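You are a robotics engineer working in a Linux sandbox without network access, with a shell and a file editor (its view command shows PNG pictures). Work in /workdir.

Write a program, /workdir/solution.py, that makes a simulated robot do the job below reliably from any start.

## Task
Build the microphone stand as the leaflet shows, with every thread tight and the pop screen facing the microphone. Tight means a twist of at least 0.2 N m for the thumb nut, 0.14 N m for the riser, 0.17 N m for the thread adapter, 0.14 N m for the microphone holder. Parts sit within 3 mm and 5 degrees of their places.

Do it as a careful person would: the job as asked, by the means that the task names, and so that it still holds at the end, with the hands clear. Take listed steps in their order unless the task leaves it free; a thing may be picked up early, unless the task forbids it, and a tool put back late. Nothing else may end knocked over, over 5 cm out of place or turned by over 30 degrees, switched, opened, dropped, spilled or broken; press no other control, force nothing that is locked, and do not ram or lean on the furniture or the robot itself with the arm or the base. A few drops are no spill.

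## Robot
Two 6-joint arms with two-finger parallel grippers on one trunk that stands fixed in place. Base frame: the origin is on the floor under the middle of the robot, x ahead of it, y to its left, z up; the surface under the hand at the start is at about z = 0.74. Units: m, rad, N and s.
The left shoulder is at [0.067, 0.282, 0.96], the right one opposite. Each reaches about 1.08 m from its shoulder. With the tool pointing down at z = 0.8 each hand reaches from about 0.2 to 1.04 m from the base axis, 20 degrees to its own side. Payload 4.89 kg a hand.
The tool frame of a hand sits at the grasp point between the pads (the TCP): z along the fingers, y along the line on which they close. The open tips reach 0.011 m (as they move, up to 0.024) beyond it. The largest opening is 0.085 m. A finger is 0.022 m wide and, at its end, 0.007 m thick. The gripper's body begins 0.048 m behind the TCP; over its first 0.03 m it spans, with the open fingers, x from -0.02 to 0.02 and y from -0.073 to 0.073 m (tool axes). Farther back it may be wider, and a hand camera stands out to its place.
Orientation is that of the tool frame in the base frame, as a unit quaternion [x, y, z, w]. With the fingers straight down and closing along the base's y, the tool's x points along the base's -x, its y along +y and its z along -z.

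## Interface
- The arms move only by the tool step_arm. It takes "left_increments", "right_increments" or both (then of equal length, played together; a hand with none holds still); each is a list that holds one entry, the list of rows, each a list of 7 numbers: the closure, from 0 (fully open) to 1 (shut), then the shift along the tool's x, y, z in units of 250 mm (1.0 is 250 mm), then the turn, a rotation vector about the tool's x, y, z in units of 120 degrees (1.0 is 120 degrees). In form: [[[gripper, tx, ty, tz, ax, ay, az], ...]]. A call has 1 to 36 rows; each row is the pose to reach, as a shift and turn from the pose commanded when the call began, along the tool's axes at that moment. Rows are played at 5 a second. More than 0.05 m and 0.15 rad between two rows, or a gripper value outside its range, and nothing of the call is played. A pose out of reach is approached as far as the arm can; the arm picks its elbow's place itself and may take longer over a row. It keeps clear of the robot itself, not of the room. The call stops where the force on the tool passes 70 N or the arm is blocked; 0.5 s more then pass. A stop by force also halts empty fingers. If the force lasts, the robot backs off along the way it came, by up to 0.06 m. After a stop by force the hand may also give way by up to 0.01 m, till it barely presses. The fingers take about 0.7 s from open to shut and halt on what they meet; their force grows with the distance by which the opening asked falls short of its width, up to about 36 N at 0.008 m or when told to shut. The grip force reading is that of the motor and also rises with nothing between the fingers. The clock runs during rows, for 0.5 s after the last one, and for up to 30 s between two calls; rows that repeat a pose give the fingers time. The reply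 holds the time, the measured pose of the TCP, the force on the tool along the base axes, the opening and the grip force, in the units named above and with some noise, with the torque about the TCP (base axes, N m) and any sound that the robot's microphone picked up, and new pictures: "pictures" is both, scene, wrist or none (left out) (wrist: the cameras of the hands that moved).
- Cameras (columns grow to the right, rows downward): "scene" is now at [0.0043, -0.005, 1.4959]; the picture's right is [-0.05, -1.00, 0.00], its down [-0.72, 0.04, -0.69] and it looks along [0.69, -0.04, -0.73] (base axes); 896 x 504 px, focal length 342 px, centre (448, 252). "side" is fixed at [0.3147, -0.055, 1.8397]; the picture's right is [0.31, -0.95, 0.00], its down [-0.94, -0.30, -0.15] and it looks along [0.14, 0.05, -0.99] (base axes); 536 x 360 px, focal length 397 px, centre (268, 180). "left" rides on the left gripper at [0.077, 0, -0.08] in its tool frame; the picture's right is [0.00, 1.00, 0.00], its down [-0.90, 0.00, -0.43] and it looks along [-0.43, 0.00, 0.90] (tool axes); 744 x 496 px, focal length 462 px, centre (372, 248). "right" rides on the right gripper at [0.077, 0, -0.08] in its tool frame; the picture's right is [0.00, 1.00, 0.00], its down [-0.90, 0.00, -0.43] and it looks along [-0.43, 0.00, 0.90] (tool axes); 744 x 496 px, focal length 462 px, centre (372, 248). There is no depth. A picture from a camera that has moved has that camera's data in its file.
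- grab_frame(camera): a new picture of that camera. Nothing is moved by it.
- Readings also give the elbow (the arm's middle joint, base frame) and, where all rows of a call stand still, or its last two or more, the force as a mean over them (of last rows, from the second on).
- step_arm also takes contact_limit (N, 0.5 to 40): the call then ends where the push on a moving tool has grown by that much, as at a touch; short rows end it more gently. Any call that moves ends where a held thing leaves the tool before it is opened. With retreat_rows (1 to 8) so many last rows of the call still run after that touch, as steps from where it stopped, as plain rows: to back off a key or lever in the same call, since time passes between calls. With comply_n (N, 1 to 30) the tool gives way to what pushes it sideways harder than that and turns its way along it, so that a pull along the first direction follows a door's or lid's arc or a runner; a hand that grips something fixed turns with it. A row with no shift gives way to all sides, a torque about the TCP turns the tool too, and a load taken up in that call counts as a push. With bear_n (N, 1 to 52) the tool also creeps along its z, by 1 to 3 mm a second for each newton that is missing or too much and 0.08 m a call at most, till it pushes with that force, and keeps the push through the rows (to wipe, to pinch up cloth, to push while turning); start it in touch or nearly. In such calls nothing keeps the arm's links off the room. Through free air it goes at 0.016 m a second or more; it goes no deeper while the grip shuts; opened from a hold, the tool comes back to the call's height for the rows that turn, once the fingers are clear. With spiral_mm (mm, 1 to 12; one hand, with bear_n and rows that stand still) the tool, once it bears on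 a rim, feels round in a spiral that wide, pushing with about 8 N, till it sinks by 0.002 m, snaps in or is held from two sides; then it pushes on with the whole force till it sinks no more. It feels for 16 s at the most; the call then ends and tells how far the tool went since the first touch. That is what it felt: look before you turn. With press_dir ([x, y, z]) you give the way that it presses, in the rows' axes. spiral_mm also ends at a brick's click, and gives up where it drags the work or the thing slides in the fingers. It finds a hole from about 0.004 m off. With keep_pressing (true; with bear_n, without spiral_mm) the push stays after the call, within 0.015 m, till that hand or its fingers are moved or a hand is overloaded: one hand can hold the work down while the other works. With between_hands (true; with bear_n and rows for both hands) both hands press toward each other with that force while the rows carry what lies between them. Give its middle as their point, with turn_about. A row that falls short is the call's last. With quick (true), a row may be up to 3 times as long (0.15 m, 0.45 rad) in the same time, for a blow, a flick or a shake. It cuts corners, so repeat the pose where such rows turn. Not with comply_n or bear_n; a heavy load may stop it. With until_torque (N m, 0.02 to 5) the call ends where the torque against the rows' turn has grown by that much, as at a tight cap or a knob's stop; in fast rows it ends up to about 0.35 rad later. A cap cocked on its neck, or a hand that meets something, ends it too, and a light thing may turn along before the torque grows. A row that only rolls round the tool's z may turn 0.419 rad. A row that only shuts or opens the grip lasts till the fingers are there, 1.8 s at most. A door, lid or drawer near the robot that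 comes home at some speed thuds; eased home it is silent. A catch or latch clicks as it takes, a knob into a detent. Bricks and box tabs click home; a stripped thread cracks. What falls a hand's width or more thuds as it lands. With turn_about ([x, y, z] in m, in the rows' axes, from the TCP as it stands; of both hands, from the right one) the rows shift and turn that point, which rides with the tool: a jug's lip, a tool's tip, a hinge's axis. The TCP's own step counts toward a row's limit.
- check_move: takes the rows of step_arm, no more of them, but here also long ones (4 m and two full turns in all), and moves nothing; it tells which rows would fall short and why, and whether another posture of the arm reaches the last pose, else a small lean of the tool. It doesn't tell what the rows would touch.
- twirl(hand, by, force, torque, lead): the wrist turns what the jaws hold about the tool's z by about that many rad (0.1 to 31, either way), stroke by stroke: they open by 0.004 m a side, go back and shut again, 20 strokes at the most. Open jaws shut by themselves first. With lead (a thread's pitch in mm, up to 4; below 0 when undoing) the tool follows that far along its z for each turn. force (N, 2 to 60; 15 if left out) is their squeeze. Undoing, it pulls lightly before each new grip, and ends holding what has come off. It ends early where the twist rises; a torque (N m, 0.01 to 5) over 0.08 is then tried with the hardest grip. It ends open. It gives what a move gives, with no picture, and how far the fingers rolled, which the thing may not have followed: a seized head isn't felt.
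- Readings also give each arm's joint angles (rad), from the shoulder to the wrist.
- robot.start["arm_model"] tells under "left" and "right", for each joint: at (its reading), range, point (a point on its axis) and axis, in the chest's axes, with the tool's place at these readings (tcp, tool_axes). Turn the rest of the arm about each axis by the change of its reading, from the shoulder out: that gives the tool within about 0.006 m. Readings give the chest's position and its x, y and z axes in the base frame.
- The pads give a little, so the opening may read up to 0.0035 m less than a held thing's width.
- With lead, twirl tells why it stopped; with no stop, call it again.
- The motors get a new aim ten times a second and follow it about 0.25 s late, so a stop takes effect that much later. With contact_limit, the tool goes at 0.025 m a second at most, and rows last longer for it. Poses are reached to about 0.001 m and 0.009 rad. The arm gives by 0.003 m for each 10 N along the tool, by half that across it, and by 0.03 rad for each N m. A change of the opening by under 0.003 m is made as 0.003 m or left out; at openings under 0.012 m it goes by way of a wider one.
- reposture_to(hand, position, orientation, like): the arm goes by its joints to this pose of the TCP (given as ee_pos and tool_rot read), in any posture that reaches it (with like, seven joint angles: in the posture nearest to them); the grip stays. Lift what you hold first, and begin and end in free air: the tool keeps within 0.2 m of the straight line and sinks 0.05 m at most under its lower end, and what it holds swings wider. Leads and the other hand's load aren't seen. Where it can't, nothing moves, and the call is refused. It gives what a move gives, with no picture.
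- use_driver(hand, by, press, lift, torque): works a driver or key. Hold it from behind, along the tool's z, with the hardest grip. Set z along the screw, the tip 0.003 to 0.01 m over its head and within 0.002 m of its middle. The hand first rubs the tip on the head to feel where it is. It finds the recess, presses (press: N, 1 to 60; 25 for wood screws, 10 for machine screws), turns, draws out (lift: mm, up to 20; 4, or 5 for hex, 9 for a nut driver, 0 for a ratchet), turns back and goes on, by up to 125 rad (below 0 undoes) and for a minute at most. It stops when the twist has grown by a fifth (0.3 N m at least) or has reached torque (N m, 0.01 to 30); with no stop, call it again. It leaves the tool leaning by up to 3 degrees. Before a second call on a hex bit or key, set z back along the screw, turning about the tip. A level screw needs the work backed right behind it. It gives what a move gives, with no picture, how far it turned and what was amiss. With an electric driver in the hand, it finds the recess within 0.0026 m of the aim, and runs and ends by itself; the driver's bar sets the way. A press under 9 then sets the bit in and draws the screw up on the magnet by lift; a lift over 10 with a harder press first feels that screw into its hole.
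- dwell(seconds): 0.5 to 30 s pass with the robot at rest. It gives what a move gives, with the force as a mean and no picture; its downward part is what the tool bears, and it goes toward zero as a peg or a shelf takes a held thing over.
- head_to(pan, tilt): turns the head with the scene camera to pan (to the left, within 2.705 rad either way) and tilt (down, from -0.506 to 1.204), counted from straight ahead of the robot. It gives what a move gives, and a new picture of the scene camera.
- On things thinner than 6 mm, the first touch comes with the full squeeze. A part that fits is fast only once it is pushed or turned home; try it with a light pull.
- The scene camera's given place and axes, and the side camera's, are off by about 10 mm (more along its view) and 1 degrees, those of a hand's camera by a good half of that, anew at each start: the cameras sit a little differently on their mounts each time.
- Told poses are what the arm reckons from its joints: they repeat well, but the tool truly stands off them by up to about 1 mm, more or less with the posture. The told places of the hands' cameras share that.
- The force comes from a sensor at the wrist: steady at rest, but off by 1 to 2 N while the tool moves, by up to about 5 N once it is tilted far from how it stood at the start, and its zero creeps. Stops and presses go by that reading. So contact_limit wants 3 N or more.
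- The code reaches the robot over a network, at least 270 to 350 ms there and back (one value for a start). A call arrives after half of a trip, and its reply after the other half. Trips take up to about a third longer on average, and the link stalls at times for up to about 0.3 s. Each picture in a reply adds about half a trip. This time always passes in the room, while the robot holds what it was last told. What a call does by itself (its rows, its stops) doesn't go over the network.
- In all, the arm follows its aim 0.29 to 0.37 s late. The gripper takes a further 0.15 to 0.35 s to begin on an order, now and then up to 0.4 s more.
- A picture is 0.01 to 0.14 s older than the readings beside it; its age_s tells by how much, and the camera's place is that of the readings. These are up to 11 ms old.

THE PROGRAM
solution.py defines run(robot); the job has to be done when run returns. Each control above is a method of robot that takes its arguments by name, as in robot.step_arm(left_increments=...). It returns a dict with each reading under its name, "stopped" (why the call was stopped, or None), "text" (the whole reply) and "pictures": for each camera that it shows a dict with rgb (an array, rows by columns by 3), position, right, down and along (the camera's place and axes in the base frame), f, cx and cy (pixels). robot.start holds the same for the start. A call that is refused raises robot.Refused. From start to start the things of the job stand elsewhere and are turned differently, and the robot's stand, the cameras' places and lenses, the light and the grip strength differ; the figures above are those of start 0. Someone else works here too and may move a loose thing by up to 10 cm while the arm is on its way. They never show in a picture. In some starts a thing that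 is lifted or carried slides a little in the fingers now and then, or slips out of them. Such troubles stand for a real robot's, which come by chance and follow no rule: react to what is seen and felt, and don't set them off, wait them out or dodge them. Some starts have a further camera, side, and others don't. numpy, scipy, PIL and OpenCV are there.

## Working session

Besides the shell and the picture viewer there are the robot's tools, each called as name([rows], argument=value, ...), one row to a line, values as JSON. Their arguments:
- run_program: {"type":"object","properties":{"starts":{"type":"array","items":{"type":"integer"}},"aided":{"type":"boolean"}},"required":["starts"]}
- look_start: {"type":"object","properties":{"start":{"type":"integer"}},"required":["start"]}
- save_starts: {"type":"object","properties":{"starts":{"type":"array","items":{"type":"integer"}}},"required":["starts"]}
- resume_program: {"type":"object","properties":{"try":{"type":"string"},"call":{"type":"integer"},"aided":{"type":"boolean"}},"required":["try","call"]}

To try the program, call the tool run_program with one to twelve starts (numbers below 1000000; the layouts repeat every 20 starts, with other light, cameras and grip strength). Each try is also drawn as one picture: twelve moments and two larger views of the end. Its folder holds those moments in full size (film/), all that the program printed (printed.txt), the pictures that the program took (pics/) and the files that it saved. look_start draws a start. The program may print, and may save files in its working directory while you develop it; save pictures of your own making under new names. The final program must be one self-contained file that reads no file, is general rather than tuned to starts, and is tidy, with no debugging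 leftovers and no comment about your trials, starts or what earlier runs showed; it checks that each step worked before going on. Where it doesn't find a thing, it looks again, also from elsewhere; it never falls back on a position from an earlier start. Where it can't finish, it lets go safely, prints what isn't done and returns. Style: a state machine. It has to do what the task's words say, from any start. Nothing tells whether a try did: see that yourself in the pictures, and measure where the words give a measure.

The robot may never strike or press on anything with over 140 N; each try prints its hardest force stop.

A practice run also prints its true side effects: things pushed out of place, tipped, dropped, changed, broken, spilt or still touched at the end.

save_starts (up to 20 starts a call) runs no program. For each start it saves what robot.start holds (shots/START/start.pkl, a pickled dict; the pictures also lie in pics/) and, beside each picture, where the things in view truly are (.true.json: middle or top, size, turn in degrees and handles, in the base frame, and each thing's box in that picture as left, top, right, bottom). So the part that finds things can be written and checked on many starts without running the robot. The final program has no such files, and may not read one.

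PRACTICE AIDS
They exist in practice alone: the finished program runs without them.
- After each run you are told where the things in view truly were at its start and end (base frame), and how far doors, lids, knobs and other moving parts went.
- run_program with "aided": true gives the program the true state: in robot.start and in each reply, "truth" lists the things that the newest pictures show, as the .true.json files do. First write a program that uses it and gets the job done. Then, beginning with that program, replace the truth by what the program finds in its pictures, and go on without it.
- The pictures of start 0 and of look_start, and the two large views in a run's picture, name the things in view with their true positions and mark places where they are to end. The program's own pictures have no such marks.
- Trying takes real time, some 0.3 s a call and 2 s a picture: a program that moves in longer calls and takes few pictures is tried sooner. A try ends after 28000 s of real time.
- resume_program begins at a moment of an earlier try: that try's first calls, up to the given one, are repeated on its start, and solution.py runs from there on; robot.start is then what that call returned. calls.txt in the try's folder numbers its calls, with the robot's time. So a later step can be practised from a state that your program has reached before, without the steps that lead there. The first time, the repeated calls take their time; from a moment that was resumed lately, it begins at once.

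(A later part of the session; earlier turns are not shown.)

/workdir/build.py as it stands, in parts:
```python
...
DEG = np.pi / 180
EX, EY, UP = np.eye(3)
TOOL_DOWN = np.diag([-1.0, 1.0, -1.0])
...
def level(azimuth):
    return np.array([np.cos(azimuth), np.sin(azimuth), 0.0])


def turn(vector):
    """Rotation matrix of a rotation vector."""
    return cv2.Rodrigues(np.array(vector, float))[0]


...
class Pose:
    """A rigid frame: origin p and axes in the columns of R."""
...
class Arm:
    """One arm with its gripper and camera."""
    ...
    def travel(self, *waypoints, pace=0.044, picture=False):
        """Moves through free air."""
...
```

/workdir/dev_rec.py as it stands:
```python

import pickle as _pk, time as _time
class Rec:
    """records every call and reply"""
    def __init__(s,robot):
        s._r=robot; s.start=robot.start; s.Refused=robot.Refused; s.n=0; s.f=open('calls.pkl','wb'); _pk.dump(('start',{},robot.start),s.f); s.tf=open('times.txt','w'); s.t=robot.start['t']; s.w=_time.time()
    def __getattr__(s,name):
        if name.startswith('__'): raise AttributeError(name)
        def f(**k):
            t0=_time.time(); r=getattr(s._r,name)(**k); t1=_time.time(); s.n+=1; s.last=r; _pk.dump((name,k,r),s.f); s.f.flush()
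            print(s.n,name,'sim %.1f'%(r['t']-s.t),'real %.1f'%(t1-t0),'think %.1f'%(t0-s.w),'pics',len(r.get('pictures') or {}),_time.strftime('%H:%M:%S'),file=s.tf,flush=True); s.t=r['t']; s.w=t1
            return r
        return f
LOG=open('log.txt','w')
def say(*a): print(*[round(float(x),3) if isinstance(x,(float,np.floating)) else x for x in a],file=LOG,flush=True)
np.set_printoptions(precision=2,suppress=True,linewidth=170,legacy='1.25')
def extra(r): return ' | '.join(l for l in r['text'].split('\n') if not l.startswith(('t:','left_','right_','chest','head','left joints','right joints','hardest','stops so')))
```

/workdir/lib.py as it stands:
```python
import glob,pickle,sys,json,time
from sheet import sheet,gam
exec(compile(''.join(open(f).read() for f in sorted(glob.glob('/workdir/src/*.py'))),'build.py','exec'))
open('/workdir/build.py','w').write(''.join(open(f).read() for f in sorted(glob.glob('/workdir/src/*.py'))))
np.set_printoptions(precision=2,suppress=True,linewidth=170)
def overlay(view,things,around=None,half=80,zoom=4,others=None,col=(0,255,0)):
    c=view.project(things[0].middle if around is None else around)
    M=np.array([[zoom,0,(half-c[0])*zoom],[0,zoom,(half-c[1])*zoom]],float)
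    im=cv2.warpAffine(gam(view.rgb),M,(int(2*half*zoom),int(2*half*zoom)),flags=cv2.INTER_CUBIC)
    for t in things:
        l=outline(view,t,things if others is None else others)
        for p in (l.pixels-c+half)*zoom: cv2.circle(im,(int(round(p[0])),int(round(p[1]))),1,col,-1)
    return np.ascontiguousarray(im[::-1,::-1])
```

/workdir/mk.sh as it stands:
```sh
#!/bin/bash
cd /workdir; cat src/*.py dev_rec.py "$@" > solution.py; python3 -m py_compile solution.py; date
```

```bash
cd /workdir && cat meas.py sheet.py mont.py an10.py
```

```text
from lib import *
def load(run):
    L=pickle.load(open(f'runs/{run}/log.pkl','rb')); out=[]
    for e in L:
        r=e['reply']
        if r.get('pictures') and not r['stopped']:
            h=e['h']; v=View(r['pictures'][h],M[h]); v.tag=e['tag']; v.h=h; v.reply=r
            v.blind[335:,:200]=1; v.blind[335:,510:]=1; out.append(v)
    return out
M={'left':Mount(),'right':Mount()}
def at(x,y,z=0): return Pose(np.array([x,y,z])*MM)
def mk_base(R=78,H=18,c=2,rs=4,Rs=55,top=62,Rk=58,w=20,hk=32,hole=8.6,cs=1.2,cb=0.01):
    studs=[Lathe([(0,H-1),(rs,H-1),(rs,top-cs),(rs-cs,top),(0,top)],at(*(level(a*DEG)*Rs))) for a in (-30,90,210)]
    return Shape(Lathe([(0,0),(R-cb,0),(R,cb),(R,H-c),(R-c,H),(0,H)]),*studs,Prism(square(w,(0,-Rk)),H-1,hk,[square(hole,(0,-Rk))]),spacing=2*MM)
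def bundle(views,things,spans,free_mount=True,nudge=None,makers={},fixtilt=True,verbose=False):
    """joint fit: things (6 each), mounts (7 each), per view nudges, named shape parameters"""
    hands=sorted({v.h for v in views})
    names=[(k,n) for k,(f,par,free) in makers.items() for n in free]
    nT,nM,nV=6*len(things),7*len(hands),6*len(views); N=nT+nM+nV+len(names)
    acc=np.zeros(N)
    for span in spans:
        sl=np.concatenate([np.tile([.05]*3+([1e-4,1e-4,.3] if fixtilt else [.5]*3),len(things)),np.tile(([.02]*3+[.05]*3+[.03]) if free_mount else [1e-7]*7,len(hands)),np.tile(nudge or [1e-7]*6,len(views)),[3.0]*len(names)])
        A=np.diag(3/sl**2); b=-A@acc
        alt={(k,n):makers[k][0](**{**makers[k][1],n:makers[k][1][n]+0.02}) for k,n in names}
        rs=[]
        for vi,v in enumerate(views):
            for ti,t in enumerate(things):
                P,g,o,w=edge_equations(v,t,things,span)
                if not len(P): continue
                J=np.zeros((len(P),N)); J[:,6*ti:6*ti+6]=np.c_[g,np.cross(P-t.middle,g)]
                cam=v.pose; l=cam.to_local(P); gl=g@cam.R
                c=-np.c_[gl,np.cross(l,gl)]; hi=nT+7*hands.index(v.h)
                J[:,hi:hi+6]=c; J[:,hi+6]=-gl[:,2]*l[:,2]; J[:,nT+nM+6*vi:nT+nM+6*vi+6]=c
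                for j,(k,n) in enumerate(names):
                    if k==t.kind:
                        from scipy.spatial import cKDTree
                        Q=t.pose.to_world(alt[k,n].edges(t.pose.to_local(cam.p))[0])
                        d,i=cKDTree(Q).query(P); J[:,nT+nM+nV+j]=np.where(d<0.06*MM,np.einsum('ij,ij->i',Q[i]-P,g)/0.02,0)
                A+=J.T@(J*w[:,None]); b+=J.T@(o*w); rs.append(np.c_[o,w])
        x=np.linalg.solve(A,b); acc+=x
        for ti,t in enumerate(things): s=x[6*ti:]; t.pose=t.pose.turned(turn(s[3:6]),t.middle).shifted(s[:3])
        for hi,h in enumerate(hands): s=x[nT+7*hi:]; m=[v for v in views if v.h==h][0].mount; m.offset=m.offset@Pose(s[:3],turn(s[3:6])); m.zoom*=1+s[6]
        for vi,v in enumerate(views): s=x[nT+nM+6*vi:]; v.nudge=v.nudge@Pose(s[:3],turn(s[3:6]))
        for j,(k,n) in enumerate(names): makers[k][1][n]+=x[nT+nM+nV+j]
        for k in makers: SHAPES[k]=makers[k][0](**makers[k][1])
        r=np.concatenate(rs)
    print('rms',np.sqrt((r[:,0]**2*r[:,1]).sum()/r[:,1].sum()).round(3),'median',np.median(abs(r[r[:,1]>.1,0])).round(3))
    for k in makers: print(k,{n:round(float(makers[k][1][n]),2) for n in makers[k][2]})
def showm():
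    for h,m in M.items(): print(h,m.offset.p*1e3,turn_vector(m.offset.R)*1e3,round(m.zoom,4))
if 'SHAPES' not in globals(): SHAPES={}
def loadm(f='m0.pkl'):
    for h,(p,R,z) in pickle.load(open(f,'rb')).items(): M[h].offset=Pose(p,R); M[h].zoom=z
def cut(v,p,w=30,z0=-8,z1=65,s=7):
    d=v.pose.p-p; e=unit(np.cross(UP,d))
    a,z=np.meshgrid(np.arange(-w,w,1/s),np.arange(z1,z0,-1/s))
    u=v.project(p+(a[...,None]*e+z[...,None]*UP)*MM).astype('f')
    im=cv2.remap(gam(v.rgb,.55),u,None,cv2.INTER_CUBIC)
    for k in range(0,z1,10): y=int((z1-k)*s); im[y-1:y,::4]=(0,255,0); cv2.putText(im,str(k),(0,y-2),0,.4,(0,255,0))
    for k in range(-w//10*10+10,w,10): im[::4,int((k+w)*s)]=(0,255,0)
    return im
def tri(obs):
    A=np.zeros((3,3));b=np.zeros(3)
    for v,px in obs:
        r=v.rays(np.array(px,float)); P=np.eye(3)-np.outer(r,r); A+=P; b+=P@v.pose.p
    return np.linalg.solve(A,b)
import pickle,sys,cv2,numpy as np
def sheet(ims,out,cols=2,scale=1.0):
    ims=list(ims)
    H=max(i.shape[0] for i in ims); W=max(i.shape[1] for i in ims)
    ims=[np.pad(i,((0,H-i.shape[0]),(0,W-i.shape[1]),(0,0))) for i in ims]
    while len(ims)%cols: ims.append(ims[0]*0)
    m=np.vstack([np.hstack(ims[j:j+cols]) for j in range(0,len(ims),cols)])
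    if scale!=1: m=cv2.resize(m,None,fx=scale,fy=scale,interpolation=cv2.INTER_AREA if scale<1 else cv2.INTER_CUBIC)
    cv2.imwrite(out,m[...,::-1])
def gam(im,g=0.7): return (255*(im/255.)**g).astype('u1')
import pickle, numpy as np, cv2, sys, json
def rect(p, x0=0.35,x1=0.95,y0=-0.55,y1=0.55,res=0.0012,z=0.75):
    xs=np.arange(x1,x0,-res); ys=np.arange(y1,y0,-res)
    X,Y=np.meshgrid(xs,ys,indexing='ij')
    P=np.stack([X,Y,np.full_like(X,z)],-1)-p['position']
    d=P@p['along']; u=p['cx']+p['f']*(P@p['right'])/d; v=p['cy']+p['f']*(P@p['down'])/d
    return cv2.remap(p['rgb'],u.astype('f'),v.astype('f'),cv2.INTER_CUBIC)
if __name__=='__main__':
  for k in range(4):
    ims=[]
    for i in range(k*6,min(20,k*6+6)):
        s=pickle.load(open(f'shots/{i}/start.pkl','rb'))
        im=s['pictures']['scene']['rgb'][100:380,200:700]
        im=cv2.resize(im,None,fx=1.9,fy=1.9,interpolation=cv2.INTER_CUBIC).copy()
        cv2.putText(im,str(i),(10,30),0,1,(255,255,0),2)
        ims.append(im)
    while len(ims)%2: ims.append(ims[0]*0)
    m=np.vstack([np.hstack(ims[j:j+2]) for j in range(0,len(ims),2)])
    cv2.imwrite(f'v/m{k}.png',m[...,::-1])
from meas import *
loadm(); V=load('004_start0'); V3=load('003_start0'); Q=[v for v in V if v.tag=='pop']
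px=lambda x,y,x0:(743-((x-x0)/1.2+222),495-y/1.2)
BR=tri([(Q[2],px(1051,500,720)),(Q[0],px(668,345,360))]); BL=tri([(Q[3],px(1090,392,1080)),(Q[4],px(1707,378,1440))])
e=unit(BL-BR)
def onplane(v,p,o): r=v.rays(np.array(p)); return v.pose.p+r*((o-v.pose.p)@e)/(r@e)
TL=onplane(Q[3],px(1172,88,1080),BL); TR=onplane(Q[2],px(1013,85,720),BR)
print(BL*1e3,BR*1e3,norm(BL-BR),(TL-BL)*1e3,(TR-BR)*1e3,norm(TR-BR),angle_between(TR-BR,UP)/DEG)
adv=lambda g: np.sqrt(57.5**2-(37-(85.4-g)/2)**2)-44
TOOLCAM=Pose([0.077,0,-0.08],Rotation.from_matrix([[0,-.9029,-.4299],[1,0,0],[0,-.4299,.9029]]).as_matrix())
G=[v for v in V3 if v.tag=='grip']+[v for v in V if v.tag in('baseR','baseL')]
ims=[]
for v in G[:3]+G[4:7]+G[-7:-5]:
    g=v.reply[v.h+'_finger_gap']*1e3; v.blind[:]=0
    def pads(w,t,tip,d,r):
        z=tip+adv(g); o=np.concatenate([[(w,z-13)],circle(r,(w-r,z-r),0,np.pi/2,5),circle(r,(r-w,z-r),np.pi/2,np.pi,5),[(-w,z-13)]])
        S=Shape(*[Prism(o,*sorted((s*(g/2+d),s*(g/2+t))),frame=Pose(R=turn(EX*np.pi/2))) for s in(-1,1)],spacing=.7*MM)
        S.creases=S.creases[S.creases[:,0,2]>(z-11)*MM]; return S
    mk={'pads':(pads,dict(w=11,t=7.3,tip=11,d=0,r=3.5),['t','tip','d','r'])}; SHAPES['pads']=pads(**mk['pads'][1])
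    t=Thing('pads',v.told@TOOLCAM.inverse()); p0=t.pose
    for k in range(8):
        bundle([v],[t],[6 if k<3 else 3],free_mount=False,makers=mk) if k==7 else None
        if k<7:
            import io,contextlib
            with contextlib.redirect_stdout(io.StringIO()): bundle([v],[t],[6 if k<3 else 3],free_mount=False,makers=mk)
    print('   ',v.h,g,p0.to_local(t.pose.p)*1e3)
    ims.append(overlay(v,[t],around=t.pose.to_world([0,-g/2e3,.015]),half=70,zoom=2.5))
sheet(ims[::2],'v/a.png',4)
```

```bash
cd /workdir && cat > exp3.py <<'E'
def run(robot):
    robot=Rec(robot)
    arms={h:Arm(robot,h) for h in('left','right')}; L,R=arms['left'],arms['right']
    b=np.array([t['centre'] for t in robot.start['truth'] if 'base' in t['name']][0]) if not isinstance(robot.start['truth'],dict) else None
    b[2]=0.74
    def T(x,y,z,yaw): return Pose([x,y,z],turn(UP*yaw*DEG)@TOOL_DOWN)
    R.travel(T(.40,-.30,1.2,0),picture=True)
    L.travel(T(.40,.26,1.2,0),picture=True)
    for a in (L,R):
        s=a.linkage.side
        a.travel(T(b[0]-.03,b[1],1.06,0),picture=True)
        for yaw,z in ((-100*s,.89),(0,.87),(100*s,.89)):
            c=b-level(yaw*DEG)*.01
            a.travel(T(c[0],c[1],z,yaw),picture=True)
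        a.travel(Pose([*a.aim.p[:2],1.04],a.aim.R))
        c=b+[.02,.255*s,0]
        for yaw in ((140,70,-20) if s>0 else (-140,-70,20)):
            p=c-level(yaw*DEG)*.09
            a.travel(T(p[0],p[1],1.04,yaw),picture=True)
        a.travel(T(.36,.28*s if s>0 else -.42,1.1,0))
E
./mk.sh exp3.py
```

```text
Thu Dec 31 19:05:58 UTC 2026
```

run_program(starts=[0,1,2,3,4,5,6,7,8,9], aided=true)

```text
start 0: the program ran to its end; ended at 81 s after 20 calls; force stops 0; side effects: none; picture: runs/007_start0/film.png
truly, at the start (base frame, m): stand base middle [0.563, -0.035, 0.771], turned -10.0 degrees; three-armed plate middle [0.712, 0.166, 0.763], turned 179.0 degrees; rubber bush middle [0.581, 0.205, 0.755], turned -2.0 degrees; rubber bush middle [0.592, 0.316, 0.755], turned 163.0 degrees; load washer middle [0.51, 0.255, 0.758], turned -90.0 degrees; rubber bush middle [0.603, 0.136, 0.755], turned 28.0 degrees; rubber bush middle [0.561, 0.164, 0.755], turned -166.0 degrees; load washer middle [0.565, 0.255, 0.758], turned -90.0 degrees; rubber bush middle [0.666, 0.244, 0.755], turned 80.0 degrees; rubber bush middle [0.526, 0.371, 0.75], turned -173.0 degrees; load washer middle [0.62, 0.255, 0.758], turned -90.0 degrees; blue collar middle [0.518, -0.279, 0.758], turned -90.0 degrees; grey microphone middle [0.502, -0.379, 0.798], turned 1.0 degrees; blue windscreen middle [0.721, -0.333, 0.771], turned -173.0 degrees; pop screen middle [0.698, -0.25, 0.865], turned -90.0 degrees; thumb nut middle [0.675, 0.316, 0.756], turned -91.0 degrees
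truly, at the end (base frame, m): stand base middle [0.563, -0.035, 0.771], turned -10.0 degrees; three-armed plate middle [0.712, 0.166, 0.763], turned 179.0 degrees; rubber bush middle [0.581, 0.205, 0.755], turned -2.0 degrees; rubber bush middle [0.592, 0.316, 0.755], turned 163.0 degrees; load washer middle [0.51, 0.255, 0.758], turned -90.0 degrees; rubber bush middle [0.603, 0.136, 0.755], turned 28.0 degrees; rubber bush middle [0.561, 0.164, 0.755], turned -166.0 degrees; load washer middle [0.565, 0.255, 0.758], turned -90.0 degrees; rubber bush middle [0.666, 0.244, 0.755], turned 80.0 degrees; rubber bush middle [0.526, 0.371, 0.75], turned -173.0 degrees; load washer middle [0.62, 0.255, 0.758], turned -90.0 degrees; blue collar middle [0.518, -0.279, 0.758], turned -90.0 degrees; grey microphone middle [0.502, -0.379, 0.798], turned 1.0 degrees; blue windscreen middle [0.721, -0.333, 0.771], turned -173.0 degrees; pop screen middle [0.698, -0.25, 0.865], turned -90.0 degrees; thumb nut middle [0.675, 0.316, 0.756], turned -91.0 degrees

start 1: the program ran to its end; ended at 83 s after 20 calls; force stops 0; side effects: none; picture: runs/007_start1/film.png
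truly, at the start (base frame, m): stand base middle [0.708, -0.034, 0.771], turned -162.0 degrees; three-armed plate middle [0.807, 0.261, 0.766], turned 177.0 degrees; rubber bush middle [0.558, 0.134, 0.755], turned -90.0 degrees; rubber bush middle [0.671, 0.204, 0.755], turned 88.0 degrees; load washer middle [0.558, 0.254, 0.758], turned -90.0 degrees; rubber bush middle [0.63, 0.195, 0.755], turned 51.0 degrees; rubber bush middle [0.701, 0.317, 0.755], turned -121.0 degrees; load washer middle [0.613, 0.254, 0.758], turned -90.0 degrees; rubber bush middle [0.691, 0.389, 0.746], turned -73.0 degrees; rubber bush middle [0.72, 0.134, 0.755], turned -136.0 degrees; load washer middle [0.668, 0.254, 0.758], turned -90.0 degrees; blue collar middle [0.57, -0.28, 0.758], turned -90.0 degrees; grey microphone middle [0.645, -0.28, 0.798], turned -90.0 degrees; blue windscreen middle [0.601, -0.373, 0.771], turned -130.0 degrees; pop screen middle [0.75, -0.25, 0.865], turned -90.0 degrees; thumb nut middle [0.559, 0.175, 0.757], turned -162.0 degrees
truly, at the end (base frame, m): stand base middle [0.708, -0.034, 0.771], turned -162.0 degrees; three-armed plate middle [0.807, 0.261, 0.766], turned 177.0 degrees; rubber bush middle [0.558, 0.134, 0.755], turned -90.0 degrees; rubber bush middle [0.671, 0.204, 0.755], turned 88.0 degrees; load washer middle [0.558, 0.254, 0.758], turned -90.0 degrees; rubber bush middle [0.63, 0.195, 0.755], turned 51.0 degrees; rubber bush middle [0.701, 0.317, 0.755], turned -121.0 degrees; load washer middle [0.613, 0.254, 0.758], turned -90.0 degrees; rubber bush middle [0.691, 0.389, 0.746], turned -73.0 degrees; rubber bush middle [0.72, 0.134, 0.755], turned -136.0 degrees; load washer middle [0.668, 0.254, 0.758], turned -90.0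 degrees; blue collar middle [0.57, -0.28, 0.758], turned -90.0 degrees; grey microphone middle [0.645, -0.28, 0.798], turned -90.0 degrees; blue windscreen middle [0.601, -0.373, 0.771], turned -130.0 degrees; pop screen middle [0.75, -0.25, 0.865], turned -90.0 degrees; thumb nut middle [0.559, 0.175, 0.757], turned -162.0 degrees

start 2: the program ran to its end; ended at 83 s after 20 calls; force stops 0; side effects: none; picture: runs/007_start2/film.png
truly, at the start (base frame, m): stand base middle [0.635, -0.029, 0.771], turned 97.0 degrees; three-armed plate middle [0.714, 0.206, 0.768], turned -79.0 degrees; rubber bush middle [0.51, 0.135, 0.755], turned -90.0 degrees; rubber bush middle [0.506, 0.368, 0.751], turned 99.0 degrees; load washer middle [0.51, 0.255, 0.758], turned -90.0 degrees; rubber bush middle [0.55, 0.158, 0.755], turned -34.0 degrees; rubber bush middle [0.609, 0.297, 0.755], turned 153.0 degrees; load washer middle [0.565, 0.255, 0.758], turned -90.0 degrees; rubber bush middle [0.62, 0.135, 0.755], turned -90.0 degrees; rubber bush middle [0.554, 0.329, 0.755], turned -56.0 degrees; load washer middle [0.62, 0.255, 0.758], turned -90.0 degrees; blue collar middle [0.527, -0.293, 0.758], turned -88.0 degrees; grey microphone middle [0.602, -0.291, 0.798], turned -88.0 degrees; blue windscreen middle [0.577, -0.375, 0.771], turned -55.0 degrees; pop screen middle [0.706, -0.257, 0.865], turned -88.0 degrees; thumb nut middle [0.58, 0.39, 0.747], turned -36.0 degrees
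truly, at the end (base frame, m): stand base middle [0.635, -0.029, 0.771], turned 97.0 degrees; three-armed plate middle [0.714, 0.206, 0.768], turned -79.0 degrees; rubber bush middle [0.51, 0.135, 0.755], turned -90.0 degrees; rubber bush middle [0.506, 0.368, 0.751], turned 99.0 degrees; load washer middle [0.51, 0.255, 0.758], turned -90.0 degrees; rubber bush middle [0.55, 0.158, 0.755], turned -34.0 degrees; rubber bush middle [0.609, 0.297, 0.755], turned 153.0 degrees; load washer middle [0.565, 0.255, 0.758], turned -90.0 degrees; rubber bush middle [0.62, 0.135, 0.755], turned -90.0 degrees; rubber bush middle [0.554, 0.329, 0.755], turned -56.0 degrees; load washer middle [0.62, 0.255, 0.758], turned -90.0 degrees; blue collar middle [0.527, -0.293, 0.758], turned -88.0 degrees; grey microphone middle [0.602, -0.291, 0.798], turned -88.0 degrees; blue windscreen middle [0.577, -0.375, 0.771], turned -55.0 degrees; pop screen middle [0.706, -0.257, 0.865], turned -88.0 degrees; thumb nut middle [0.58, 0.39, 0.747], turned -36.0 degrees

start 3: the program ran to its end; ended at 84 s after 20 calls; force stops 0; side effects: none; picture: runs/007_start3/film.png
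truly, at the start (base frame, m): stand base middle [0.59, 0.056, 0.771], turned 83.0 degrees; three-armed plate middle [0.636, 0.241, 0.763], turned 66.0 degrees; rubber bush middle [0.46, 0.235, 0.755], turned -90.0 degrees; rubber bush middle [0.46, 0.29, 0.755], turned -90.0 degrees; load washer middle [0.46, 0.355, 0.758], turned -90.0 degrees; rubber bush middle [0.515, 0.235, 0.755], turned -90.0 degrees; rubber bush middle [0.521, 0.309, 0.755], turned 18.0 degrees; load washer middle [0.515, 0.355, 0.758], turned -90.0 degrees; rubber bush middle [0.643, 0.453, 0.755], turned -93.0 degrees; rubber bush middle [0.454, 0.487, 0.746], turned -91.0 degrees; load washer middle [0.57, 0.355, 0.758], turned -90.0 degrees; blue collar middle [0.47, -0.18, 0.758], turned -90.0 degrees; grey microphone middle [0.479, -0.271, 0.798], turned -98.0 degrees; blue windscreen middle [0.569, -0.28, 0.771], turned 88.0 degrees; pop screen middle [0.65, -0.15, 0.865], turned -90.0 degrees; thumb nut middle [0.526, 0.407, 0.756], turned -54.0 degrees
truly, at the end (base frame, m): stand base middle [0.59, 0.056, 0.771], turned 83.0 degrees; three-armed plate middle [0.636, 0.241, 0.763], turned 66.0 degrees; rubber bush middle [0.46, 0.235, 0.755], turned -90.0 degrees; rubber bush middle [0.46, 0.29, 0.755], turned -90.0 degrees; load washer middle [0.46, 0.355, 0.758], turned -90.0 degrees; rubber bush middle [0.515, 0.235, 0.755], turned -90.0 degrees; rubber bush middle [0.521, 0.309, 0.755], turned 18.0 degrees; load washer middle [0.515, 0.355, 0.758], turned -90.0 degrees; rubber bush middle [0.643, 0.453, 0.755], turned -93.0 degrees; rubber bush middle [0.454, 0.487, 0.746], turned -91.0 degrees; load washer middle [0.57, 0.355, 0.758], turned -90.0 degrees; blue collar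 middle [0.47, -0.18, 0.758], turned -90.0 degrees; grey microphone middle [0.479, -0.271, 0.798], turned -98.0 degrees; blue windscreen middle [0.569, -0.28, 0.771], turned 88.0 degrees; pop screen middle [0.65, -0.15, 0.865], turned -90.0 degrees; thumb nut middle [0.526, 0.407, 0.756], turned -54.0 degrees

start 4: the program ran to its end; ended at 83 s after 20 calls; force stops 0; side effects: none; picture: runs/007_start4/film.png
truly, at the start (base frame, m): stand base middle [0.645, -0.023, 0.771], turned 105.0 degrees; three-armed plate middle [0.811, 0.2, 0.763], turned -79.0 degrees; rubber bush middle [0.639, 0.339, 0.755], turned -100.0 degrees; rubber bush middle [0.659, 0.388, 0.746], turned 73.0 degrees; load washer middle [0.61, 0.255, 0.758], turned -90.0 degrees; rubber bush middle [0.704, 0.304, 0.755], turned -55.0 degrees; rubber bush middle [0.649, 0.175, 0.755], turned -126.0 degrees; load washer middle [0.665, 0.255, 0.758], turned -90.0 degrees; rubber bush middle [0.72, 0.135, 0.755], turned -90.0 degrees; rubber bush middle [0.72, 0.19, 0.755], turned -90.0 degrees; load washer middle [0.72, 0.255, 0.758], turned -90.0 degrees; blue collar middle [0.628, -0.286, 0.758], turned -92.0 degrees; grey microphone middle [0.597, -0.368, 0.798], turned -122.0 degrees; blue windscreen middle [0.663, -0.362, 0.771], turned 91.0 degrees; pop screen middle [0.809, -0.263, 0.865], turned -92.0 degrees; thumb nut middle [0.6, 0.203, 0.756], turned -99.0 degrees
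truly, at the end (base frame, m): stand base middle [0.645, -0.023, 0.771], turned 105.0 degrees; three-armed plate middle [0.811, 0.2, 0.763], turned -79.0 degrees; rubber bush middle [0.639, 0.339, 0.755], turned -100.0 degrees; rubber bush middle [0.659, 0.388, 0.746], turned 73.0 degrees; load washer middle [0.61, 0.255, 0.758], turned -90.0 degrees; rubber bush middle [0.704, 0.304, 0.755], turned -55.0 degrees; rubber bush middle [0.649, 0.175, 0.755], turned -126.0 degrees; load washer middle [0.665, 0.255, 0.758], turned -90.0 degrees; rubber bush middle [0.72, 0.135, 0.755], turned -90.0 degrees; rubber bush middle [0.72, 0.19, 0.755], turned -90.0 degrees; load washer middle [0.72, 0.255, 0.758], turned -90.0 degrees; blue collar middle [0.628, -0.286, 0.758], turned -92.0 degrees; grey microphone middle [0.597, -0.368, 0.798], turned -122.0 degrees; blue windscreen middle [0.663, -0.362, 0.771], turned 91.0 degrees; pop screen middle [0.809, -0.263, 0.865], turned -92.0 degrees; thumb nut middle [0.6, 0.203, 0.756], turned -99.0 degrees

start 5: the program ran to its end; ended at 83 s after 20 calls; force stops 0; side effects: none; picture: runs/007_start5/film.png
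truly, at the start (base frame, m): stand base middle [0.573, -0.004, 0.771], turned -10.0 degrees; three-armed plate middle [0.772, 0.251, 0.769], turned 9.0 degrees; rubber bush middle [0.62, 0.415, 0.75], turned -21.0 degrees; rubber bush middle [0.554, 0.239, 0.755], turned -92.0 degrees; load washer middle [0.557, 0.303, 0.758], turned -92.0 degrees; rubber bush middle [0.607, 0.182, 0.755], turned -92.0 degrees; rubber bush middle [0.609, 0.237, 0.755], turned -92.0 degrees; load washer middle [0.612, 0.301, 0.758], turned -92.0 degrees; rubber bush middle [0.677, 0.209, 0.755], turned 90.0 degrees; rubber bush middle [0.668, 0.255, 0.755], turned 80.0 degrees; load washer middle [0.667, 0.299, 0.758], turned -92.0 degrees; blue collar middle [0.571, -0.234, 0.758], turned -86.0 degrees; grey microphone middle [0.646, -0.229, 0.798], turned -86.0 degrees; blue windscreen middle [0.743, -0.345, 0.768], turned -24.0 degrees; pop screen middle [0.749, -0.193, 0.865], turned -86.0 degrees; thumb nut middle [0.569, 0.439, 0.747], turned -103.0 degrees
truly, at the end (base frame, m): stand base middle [0.573, -0.004, 0.771], turned -10.0 degrees; three-armed plate middle [0.772, 0.251, 0.769], turned 9.0 degrees; rubber bush middle [0.62, 0.415, 0.75], turned -21.0 degrees; rubber bush middle [0.554, 0.239, 0.755], turned -92.0 degrees; load washer middle [0.557, 0.303, 0.758], turned -92.0 degrees; rubber bush middle [0.607, 0.182, 0.755], turned -92.0 degrees; rubber bush middle [0.609, 0.237, 0.755], turned -92.0 degrees; load washer middle [0.612, 0.301, 0.758], turned -92.0 degrees; rubber bush middle [0.677, 0.209, 0.755], turned 90.0 degrees; rubber bush middle [0.668, 0.255, 0.755], turned 80.0 degrees; load washer middle [0.667, 0.299, 0.758], turned -92.0 degrees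; blue collar middle [0.571, -0.234, 0.758], turned -86.0 degrees; grey microphone middle [0.646, -0.229, 0.798], turned -86.0 degrees; blue windscreen middle [0.743, -0.345, 0.768], turned -24.0 degrees; pop screen middle [0.749, -0.193, 0.865], turned -86.0 degrees; thumb nut middle [0.569, 0.439, 0.747], turned -103.0 degrees

start 6: the program ran to its end; ended at 84 s after 20 calls; force stops 0; side effects: none; picture: runs/007_start6/film.png
truly, at the start (base frame, m): stand base middle [0.657, -0.034, 0.771], turned -101.0 degrees; three-armed plate middle [0.798, 0.23, 0.77], turned -90.0 degrees; rubber bush middle [0.734, 0.144, 0.755], turned -19.0 degrees; rubber bush middle [0.61, 0.19, 0.755], turned -90.0 degrees; load washer middle [0.61, 0.255, 0.758], turned -90.0 degrees; rubber bush middle [0.665, 0.135, 0.755], turned -90.0 degrees; rubber bush middle [0.762, 0.33, 0.755], turned 21.0 degrees; load washer middle [0.665, 0.255, 0.758], turned -90.0 degrees; rubber bush middle [0.676, 0.18, 0.755], turned 58.0 degrees; rubber bush middle [0.72, 0.19, 0.755], turned -90.0 degrees; load washer middle [0.72, 0.255, 0.758], turned -90.0 degrees; blue collar middle [0.617, -0.301, 0.758], turned -87.0 degrees; grey microphone middle [0.668, -0.384, 0.798], turned 144.0 degrees; blue windscreen middle [0.777, -0.368, 0.771], turned 144.0 degrees; pop screen middle [0.796, -0.261, 0.865], turned -87.0 degrees; thumb nut middle [0.642, 0.382, 0.747], turned -84.0 degrees
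truly, at the end (base frame, m): stand base middle [0.657, -0.034, 0.771], turned -101.0 degrees; three-armed plate middle [0.798, 0.23, 0.77], turned -90.0 degrees; rubber bush middle [0.734, 0.144, 0.755], turned -19.0 degrees; rubber bush middle [0.61, 0.19, 0.755], turned -90.0 degrees; load washer middle [0.61, 0.255, 0.758], turned -90.0 degrees; rubber bush middle [0.665, 0.135, 0.755], turned -90.0 degrees; rubber bush middle [0.762, 0.33, 0.755], turned 21.0 degrees; load washer middle [0.665, 0.255, 0.758], turned -90.0 degrees; rubber bush middle [0.676, 0.18, 0.755], turned 58.0 degrees; rubber bush middle [0.72, 0.19, 0.755], turned -90.0 degrees; load washer middle [0.72, 0.255, 0.758], turned -90.0 degrees; blue collar middle [0.617, -0.301, 0.758], turned -87.0 degrees; grey microphone middle [0.668, -0.384, 0.798], turned 144.0 degrees; blue windscreen middle [0.777, -0.368, 0.771], turned 144.0 degrees; pop screen middle [0.796, -0.261, 0.865], turned -87.0 degrees; thumb nut middle [0.642, 0.382, 0.747], turned -84.0 degrees

start 7: the program ran to its end; ended at 82 s after 20 calls; force stops 0; side effects: none; picture: runs/007_start7/film.png
truly, at the start (base frame, m): stand base middle [0.572, -0.049, 0.771], turned -19.0 degrees; three-armed plate middle [0.626, 0.203, 0.763], turned -77.0 degrees; rubber bush middle [0.41, 0.135, 0.755], turned -90.0 degrees; rubber bush middle [0.41, 0.19, 0.755], turned -90.0 degrees; load washer middle [0.41, 0.255, 0.758], turned -90.0 degrees; rubber bush middle [0.577, 0.326, 0.755], turned -99.0 degrees; rubber bush middle [0.504, 0.213, 0.755], turned -81.0 degrees; load washer middle [0.465, 0.255, 0.758], turned -90.0 degrees; rubber bush middle [0.52, 0.135, 0.755], turned -90.0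 degrees; rubber bush middle [0.448, 0.309, 0.755], turned -145.0 degrees; load washer middle [0.52, 0.255, 0.758], turned -90.0 degrees; blue collar middle [0.411, -0.294, 0.758], turned -91.0 degrees; grey microphone middle [0.539, -0.328, 0.798], turned -32.0 degrees; blue windscreen middle [0.459, -0.385, 0.771], turned -125.0 degrees; pop screen middle [0.591, -0.268, 0.865], turned -91.0 degrees; thumb nut middle [0.41, 0.376, 0.747], turned 153.0 degrees
truly, at the end (base frame, m): stand base middle [0.572, -0.049, 0.771], turned -19.0 degrees; three-armed plate middle [0.626, 0.203, 0.763], turned -77.0 degrees; rubber bush middle [0.41, 0.135, 0.755], turned -90.0 degrees; rubber bush middle [0.41, 0.19, 0.755], turned -90.0 degrees; load washer middle [0.41, 0.255, 0.758], turned -90.0 degrees; rubber bush middle [0.577, 0.326, 0.755], turned -99.0 degrees; rubber bush middle [0.504, 0.213, 0.755], turned -81.0 degrees; load washer middle [0.465, 0.255, 0.758], turned -90.0 degrees; rubber bush middle [0.52, 0.135, 0.755], turned -90.0 degrees; rubber bush middle [0.448, 0.309, 0.755], turned -145.0 degrees; load washer middle [0.52, 0.255, 0.758], turned -90.0 degrees; blue collar middle [0.411, -0.294, 0.758], turned -91.0 degrees; grey microphone middle [0.539, -0.328, 0.798], turned -32.0 degrees; blue windscreen middle [0.459, -0.385, 0.771], turned -125.0 degrees; pop screen middle [0.591, -0.268, 0.865], turned -91.0 degrees; thumb nut middle [0.41, 0.376, 0.747], turned 153.0 degrees

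start 8: the program ran to its end; ended at 80 s after 20 calls; force stops 0; side effects: none; picture: runs/007_start8/film.png
truly, at the start (base frame, m): stand base middle [0.5, 0.01, 0.771], turned 90.0 degrees; three-armed plate middle [0.717, 0.319, 0.76], turned -19.0 degrees; rubber bush middle [0.46, 0.185, 0.755], turned -90.0 degrees; rubber bush middle [0.615, 0.284, 0.755], turned -148.0 degrees; load washer middle [0.46, 0.305, 0.758], turned -90.0 degrees; rubber bush middle [0.561, 0.437, 0.746], turned -141.0 degrees; rubber bush middle [0.515, 0.24, 0.755], turned -90.0 degrees; load washer middle [0.515, 0.305, 0.758], turned -90.0 degrees; rubber bush middle [0.57, 0.185, 0.755], turned -90.0 degrees; rubber bush middle [0.57, 0.24, 0.755], turned -90.0 degrees; load washer middle [0.57, 0.305, 0.758], turned -90.0 degrees; blue collar middle [0.476, -0.232, 0.758], turned -87.0 degrees; grey microphone middle [0.521, -0.298, 0.798], turned -115.0 degrees; blue windscreen middle [0.591, -0.327, 0.771], turned 28.0 degrees; pop screen middle [0.654, -0.194, 0.865], turned -87.0 degrees; thumb nut middle [0.46, 0.37, 0.756], turned -90.0 degrees
truly, at the end (base frame, m): stand base middle [0.5, 0.01, 0.771], turned 90.0 degrees; three-armed plate middle [0.717, 0.319, 0.76], turned -19.0 degrees; rubber bush middle [0.46, 0.185, 0.755], turned -90.0 degrees; rubber bush middle [0.615, 0.284, 0.755], turned -148.0 degrees; load washer middle [0.46, 0.305, 0.758], turned -90.0 degrees; rubber bush middle [0.561, 0.437, 0.746], turned -141.0 degrees; rubber bush middle [0.515, 0.24, 0.755], turned -90.0 degrees; load washer middle [0.515, 0.305, 0.758], turned -90.0 degrees; rubber bush middle [0.57, 0.185, 0.755], turned -90.0 degrees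; rubber bush middle [0.57, 0.24, 0.755], turned -90.0 degrees; load washer middle [0.57, 0.305, 0.758], turned -90.0 degrees; blue collar middle [0.476, -0.232, 0.758], turned -87.0 degrees; grey microphone middle [0.521, -0.298, 0.798], turned -115.0 degrees; blue windscreen middle [0.591, -0.327, 0.771], turned 28.0 degrees; pop screen middle [0.654, -0.194, 0.865], turned -87.0 degrees; thumb nut middle [0.46, 0.37, 0.756], turned -90.0 degrees

start 9: the program ran to its end; ended at 84 s after 20 calls; force stops 0; side effects: none; picture: runs/007_start9/film.png
truly, at the start (base frame, m): stand base middle [0.721, -0.031, 0.771], turned 17.0 degrees; three-armed plate middle [0.898, 0.23, 0.77], turned -90.0 degrees; rubber bush middle [0.874, 0.386, 0.746], turned -169.0 degrees; rubber bush middle [0.75, 0.152, 0.755], turned -25.0 degrees; load washer middle [0.71, 0.255, 0.758], turned -90.0 degrees; rubber bush middle [0.877, 0.324, 0.755], turned 89.0 degrees; rubber bush middle [0.753, 0.202, 0.755], turned -56.0 degrees; load washer middle [0.765, 0.255, 0.758], turned -90.0 degrees; rubber bush middle [0.863, 0.134, 0.755], turned 126.0 degrees; rubber bush middle [0.815, 0.211, 0.755], turned 88.0 degrees; load washer middle [0.82, 0.255, 0.758], turned -90.0 degrees; blue collar middle [0.72, -0.28, 0.758], turned -90.0 degrees; grey microphone middle [0.795, -0.28, 0.798], turned -90.0 degrees; blue windscreen middle [0.912, -0.349, 0.771], turned -81.0 degrees; pop screen middle [0.9, -0.25, 0.865], turned -90.0 degrees; thumb nut middle [0.8, 0.383, 0.747], turned 144.0 degrees
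truly, at the end (base frame, m): stand base middle [0.721, -0.031, 0.771], turned 17.0 degrees; three-armed plate middle [0.898, 0.23, 0.77], turned -90.0 degrees; rubber bush middle [0.874, 0.386, 0.746], turned -169.0 degrees; rubber bush middle [0.75, 0.152, 0.755], turned -25.0 degrees; load washer middle [0.71, 0.255, 0.758], turned -90.0 degrees; rubber bush middle [0.877, 0.324, 0.755], turned 89.0 degrees; rubber bush middle [0.753, 0.202, 0.755], turned -56.0 degrees; load washer middle [0.765, 0.255, 0.758], turned -90.0 degrees; rubber bush middle [0.863, 0.134, 0.755], turned 126.0 degrees; rubber bush middle [0.815, 0.211, 0.755], turned 88.0 degrees; load washer middle [0.82, 0.255, 0.758], turned -90.0 degrees; blue collar middle [0.72, -0.28, 0.758], turned -90.0 degrees; grey microphone middle [0.795, -0.28, 0.798], turned -90.0 degrees; blue windscreen middle [0.912, -0.349, 0.771], turned -81.0 degrees; pop screen middle [0.9, -0.25, 0.865], turned -90.0 degrees; thumb nut middle [0.8, 0.383, 0.747], turned 144.0 degrees
```

```bash
cd /workdir; for s in 0 1 2 3 4 5 6 7 8 9; do echo $s $(head -1 runs/007_start$s/times.txt | awk '{print $NF}') $(tail -1 runs/007_start$s/times.txt | awk '{print $NF}'); done; cat runs/007_start0/times.txt
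```

```text
0 19:06:40 19:07:40
1 19:07:00 19:08:01
2 19:06:58 19:08:00
3 19:06:41 19:07:44
4 19:06:59 19:07:59
5 19:06:41 19:07:44
6 19:07:17 19:08:20
7 19:06:40 19:07:41
8 19:07:00 19:07:59
9 19:07:18 19:08:20
1 step_arm sim 3.5 real 2.8 think 0.0 pics 1 19:06:40
2 step_arm sim 3.3 real 2.8 think 0.0 pics 1 19:06:43
3 step_arm sim 4.1 real 3.0 think 0.0 pics 1 19:06:46
4 step_arm sim 5.3 real 4.9 think 0.0 pics 1 19:06:51
5 step_arm sim 5.3 real 4.0 think 0.0 pics 1 19:06:55
6 step_arm sim 5.3 real 4.1 think 0.0 pics 1 19:06:59
7 step_arm sim 2.5 real 1.7 think 0.0 pics 0 19:07:00
8 step_arm sim 2.9 real 2.5 think 0.0 pics 1 19:07:03
9 step_arm sim 4.4 real 3.7 think 0.0 pics 1 19:07:07
10 step_arm sim 4.9 real 3.6 think 0.0 pics 1 19:07:10
11 step_arm sim 2.7 real 1.7 think 0.0 pics 0 19:07:12
12 step_arm sim 3.6 real 2.8 think 0.0 pics 1 19:07:15
13 step_arm sim 5.3 real 3.5 think 0.0 pics 1 19:07:18
14 step_arm sim 5.3 real 4.0 think 0.0 pics 1 19:07:22
15 step_arm sim 5.3 real 4.2 think 0.0 pics 1 19:07:27
16 step_arm sim 2.5 real 1.6 think 0.0 pics 0 19:07:28
17 step_arm sim 2.9 real 2.6 think 0.0 pics 1 19:07:31
18 step_arm sim 4.3 real 3.7 think 0.0 pics 1 19:07:35
19 step_arm sim 4.9 real 3.5 think 0.0 pics 1 19:07:38
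20 step_arm sim 2.7 real 2.1 think 0.0 pics 0 19:07:40
```

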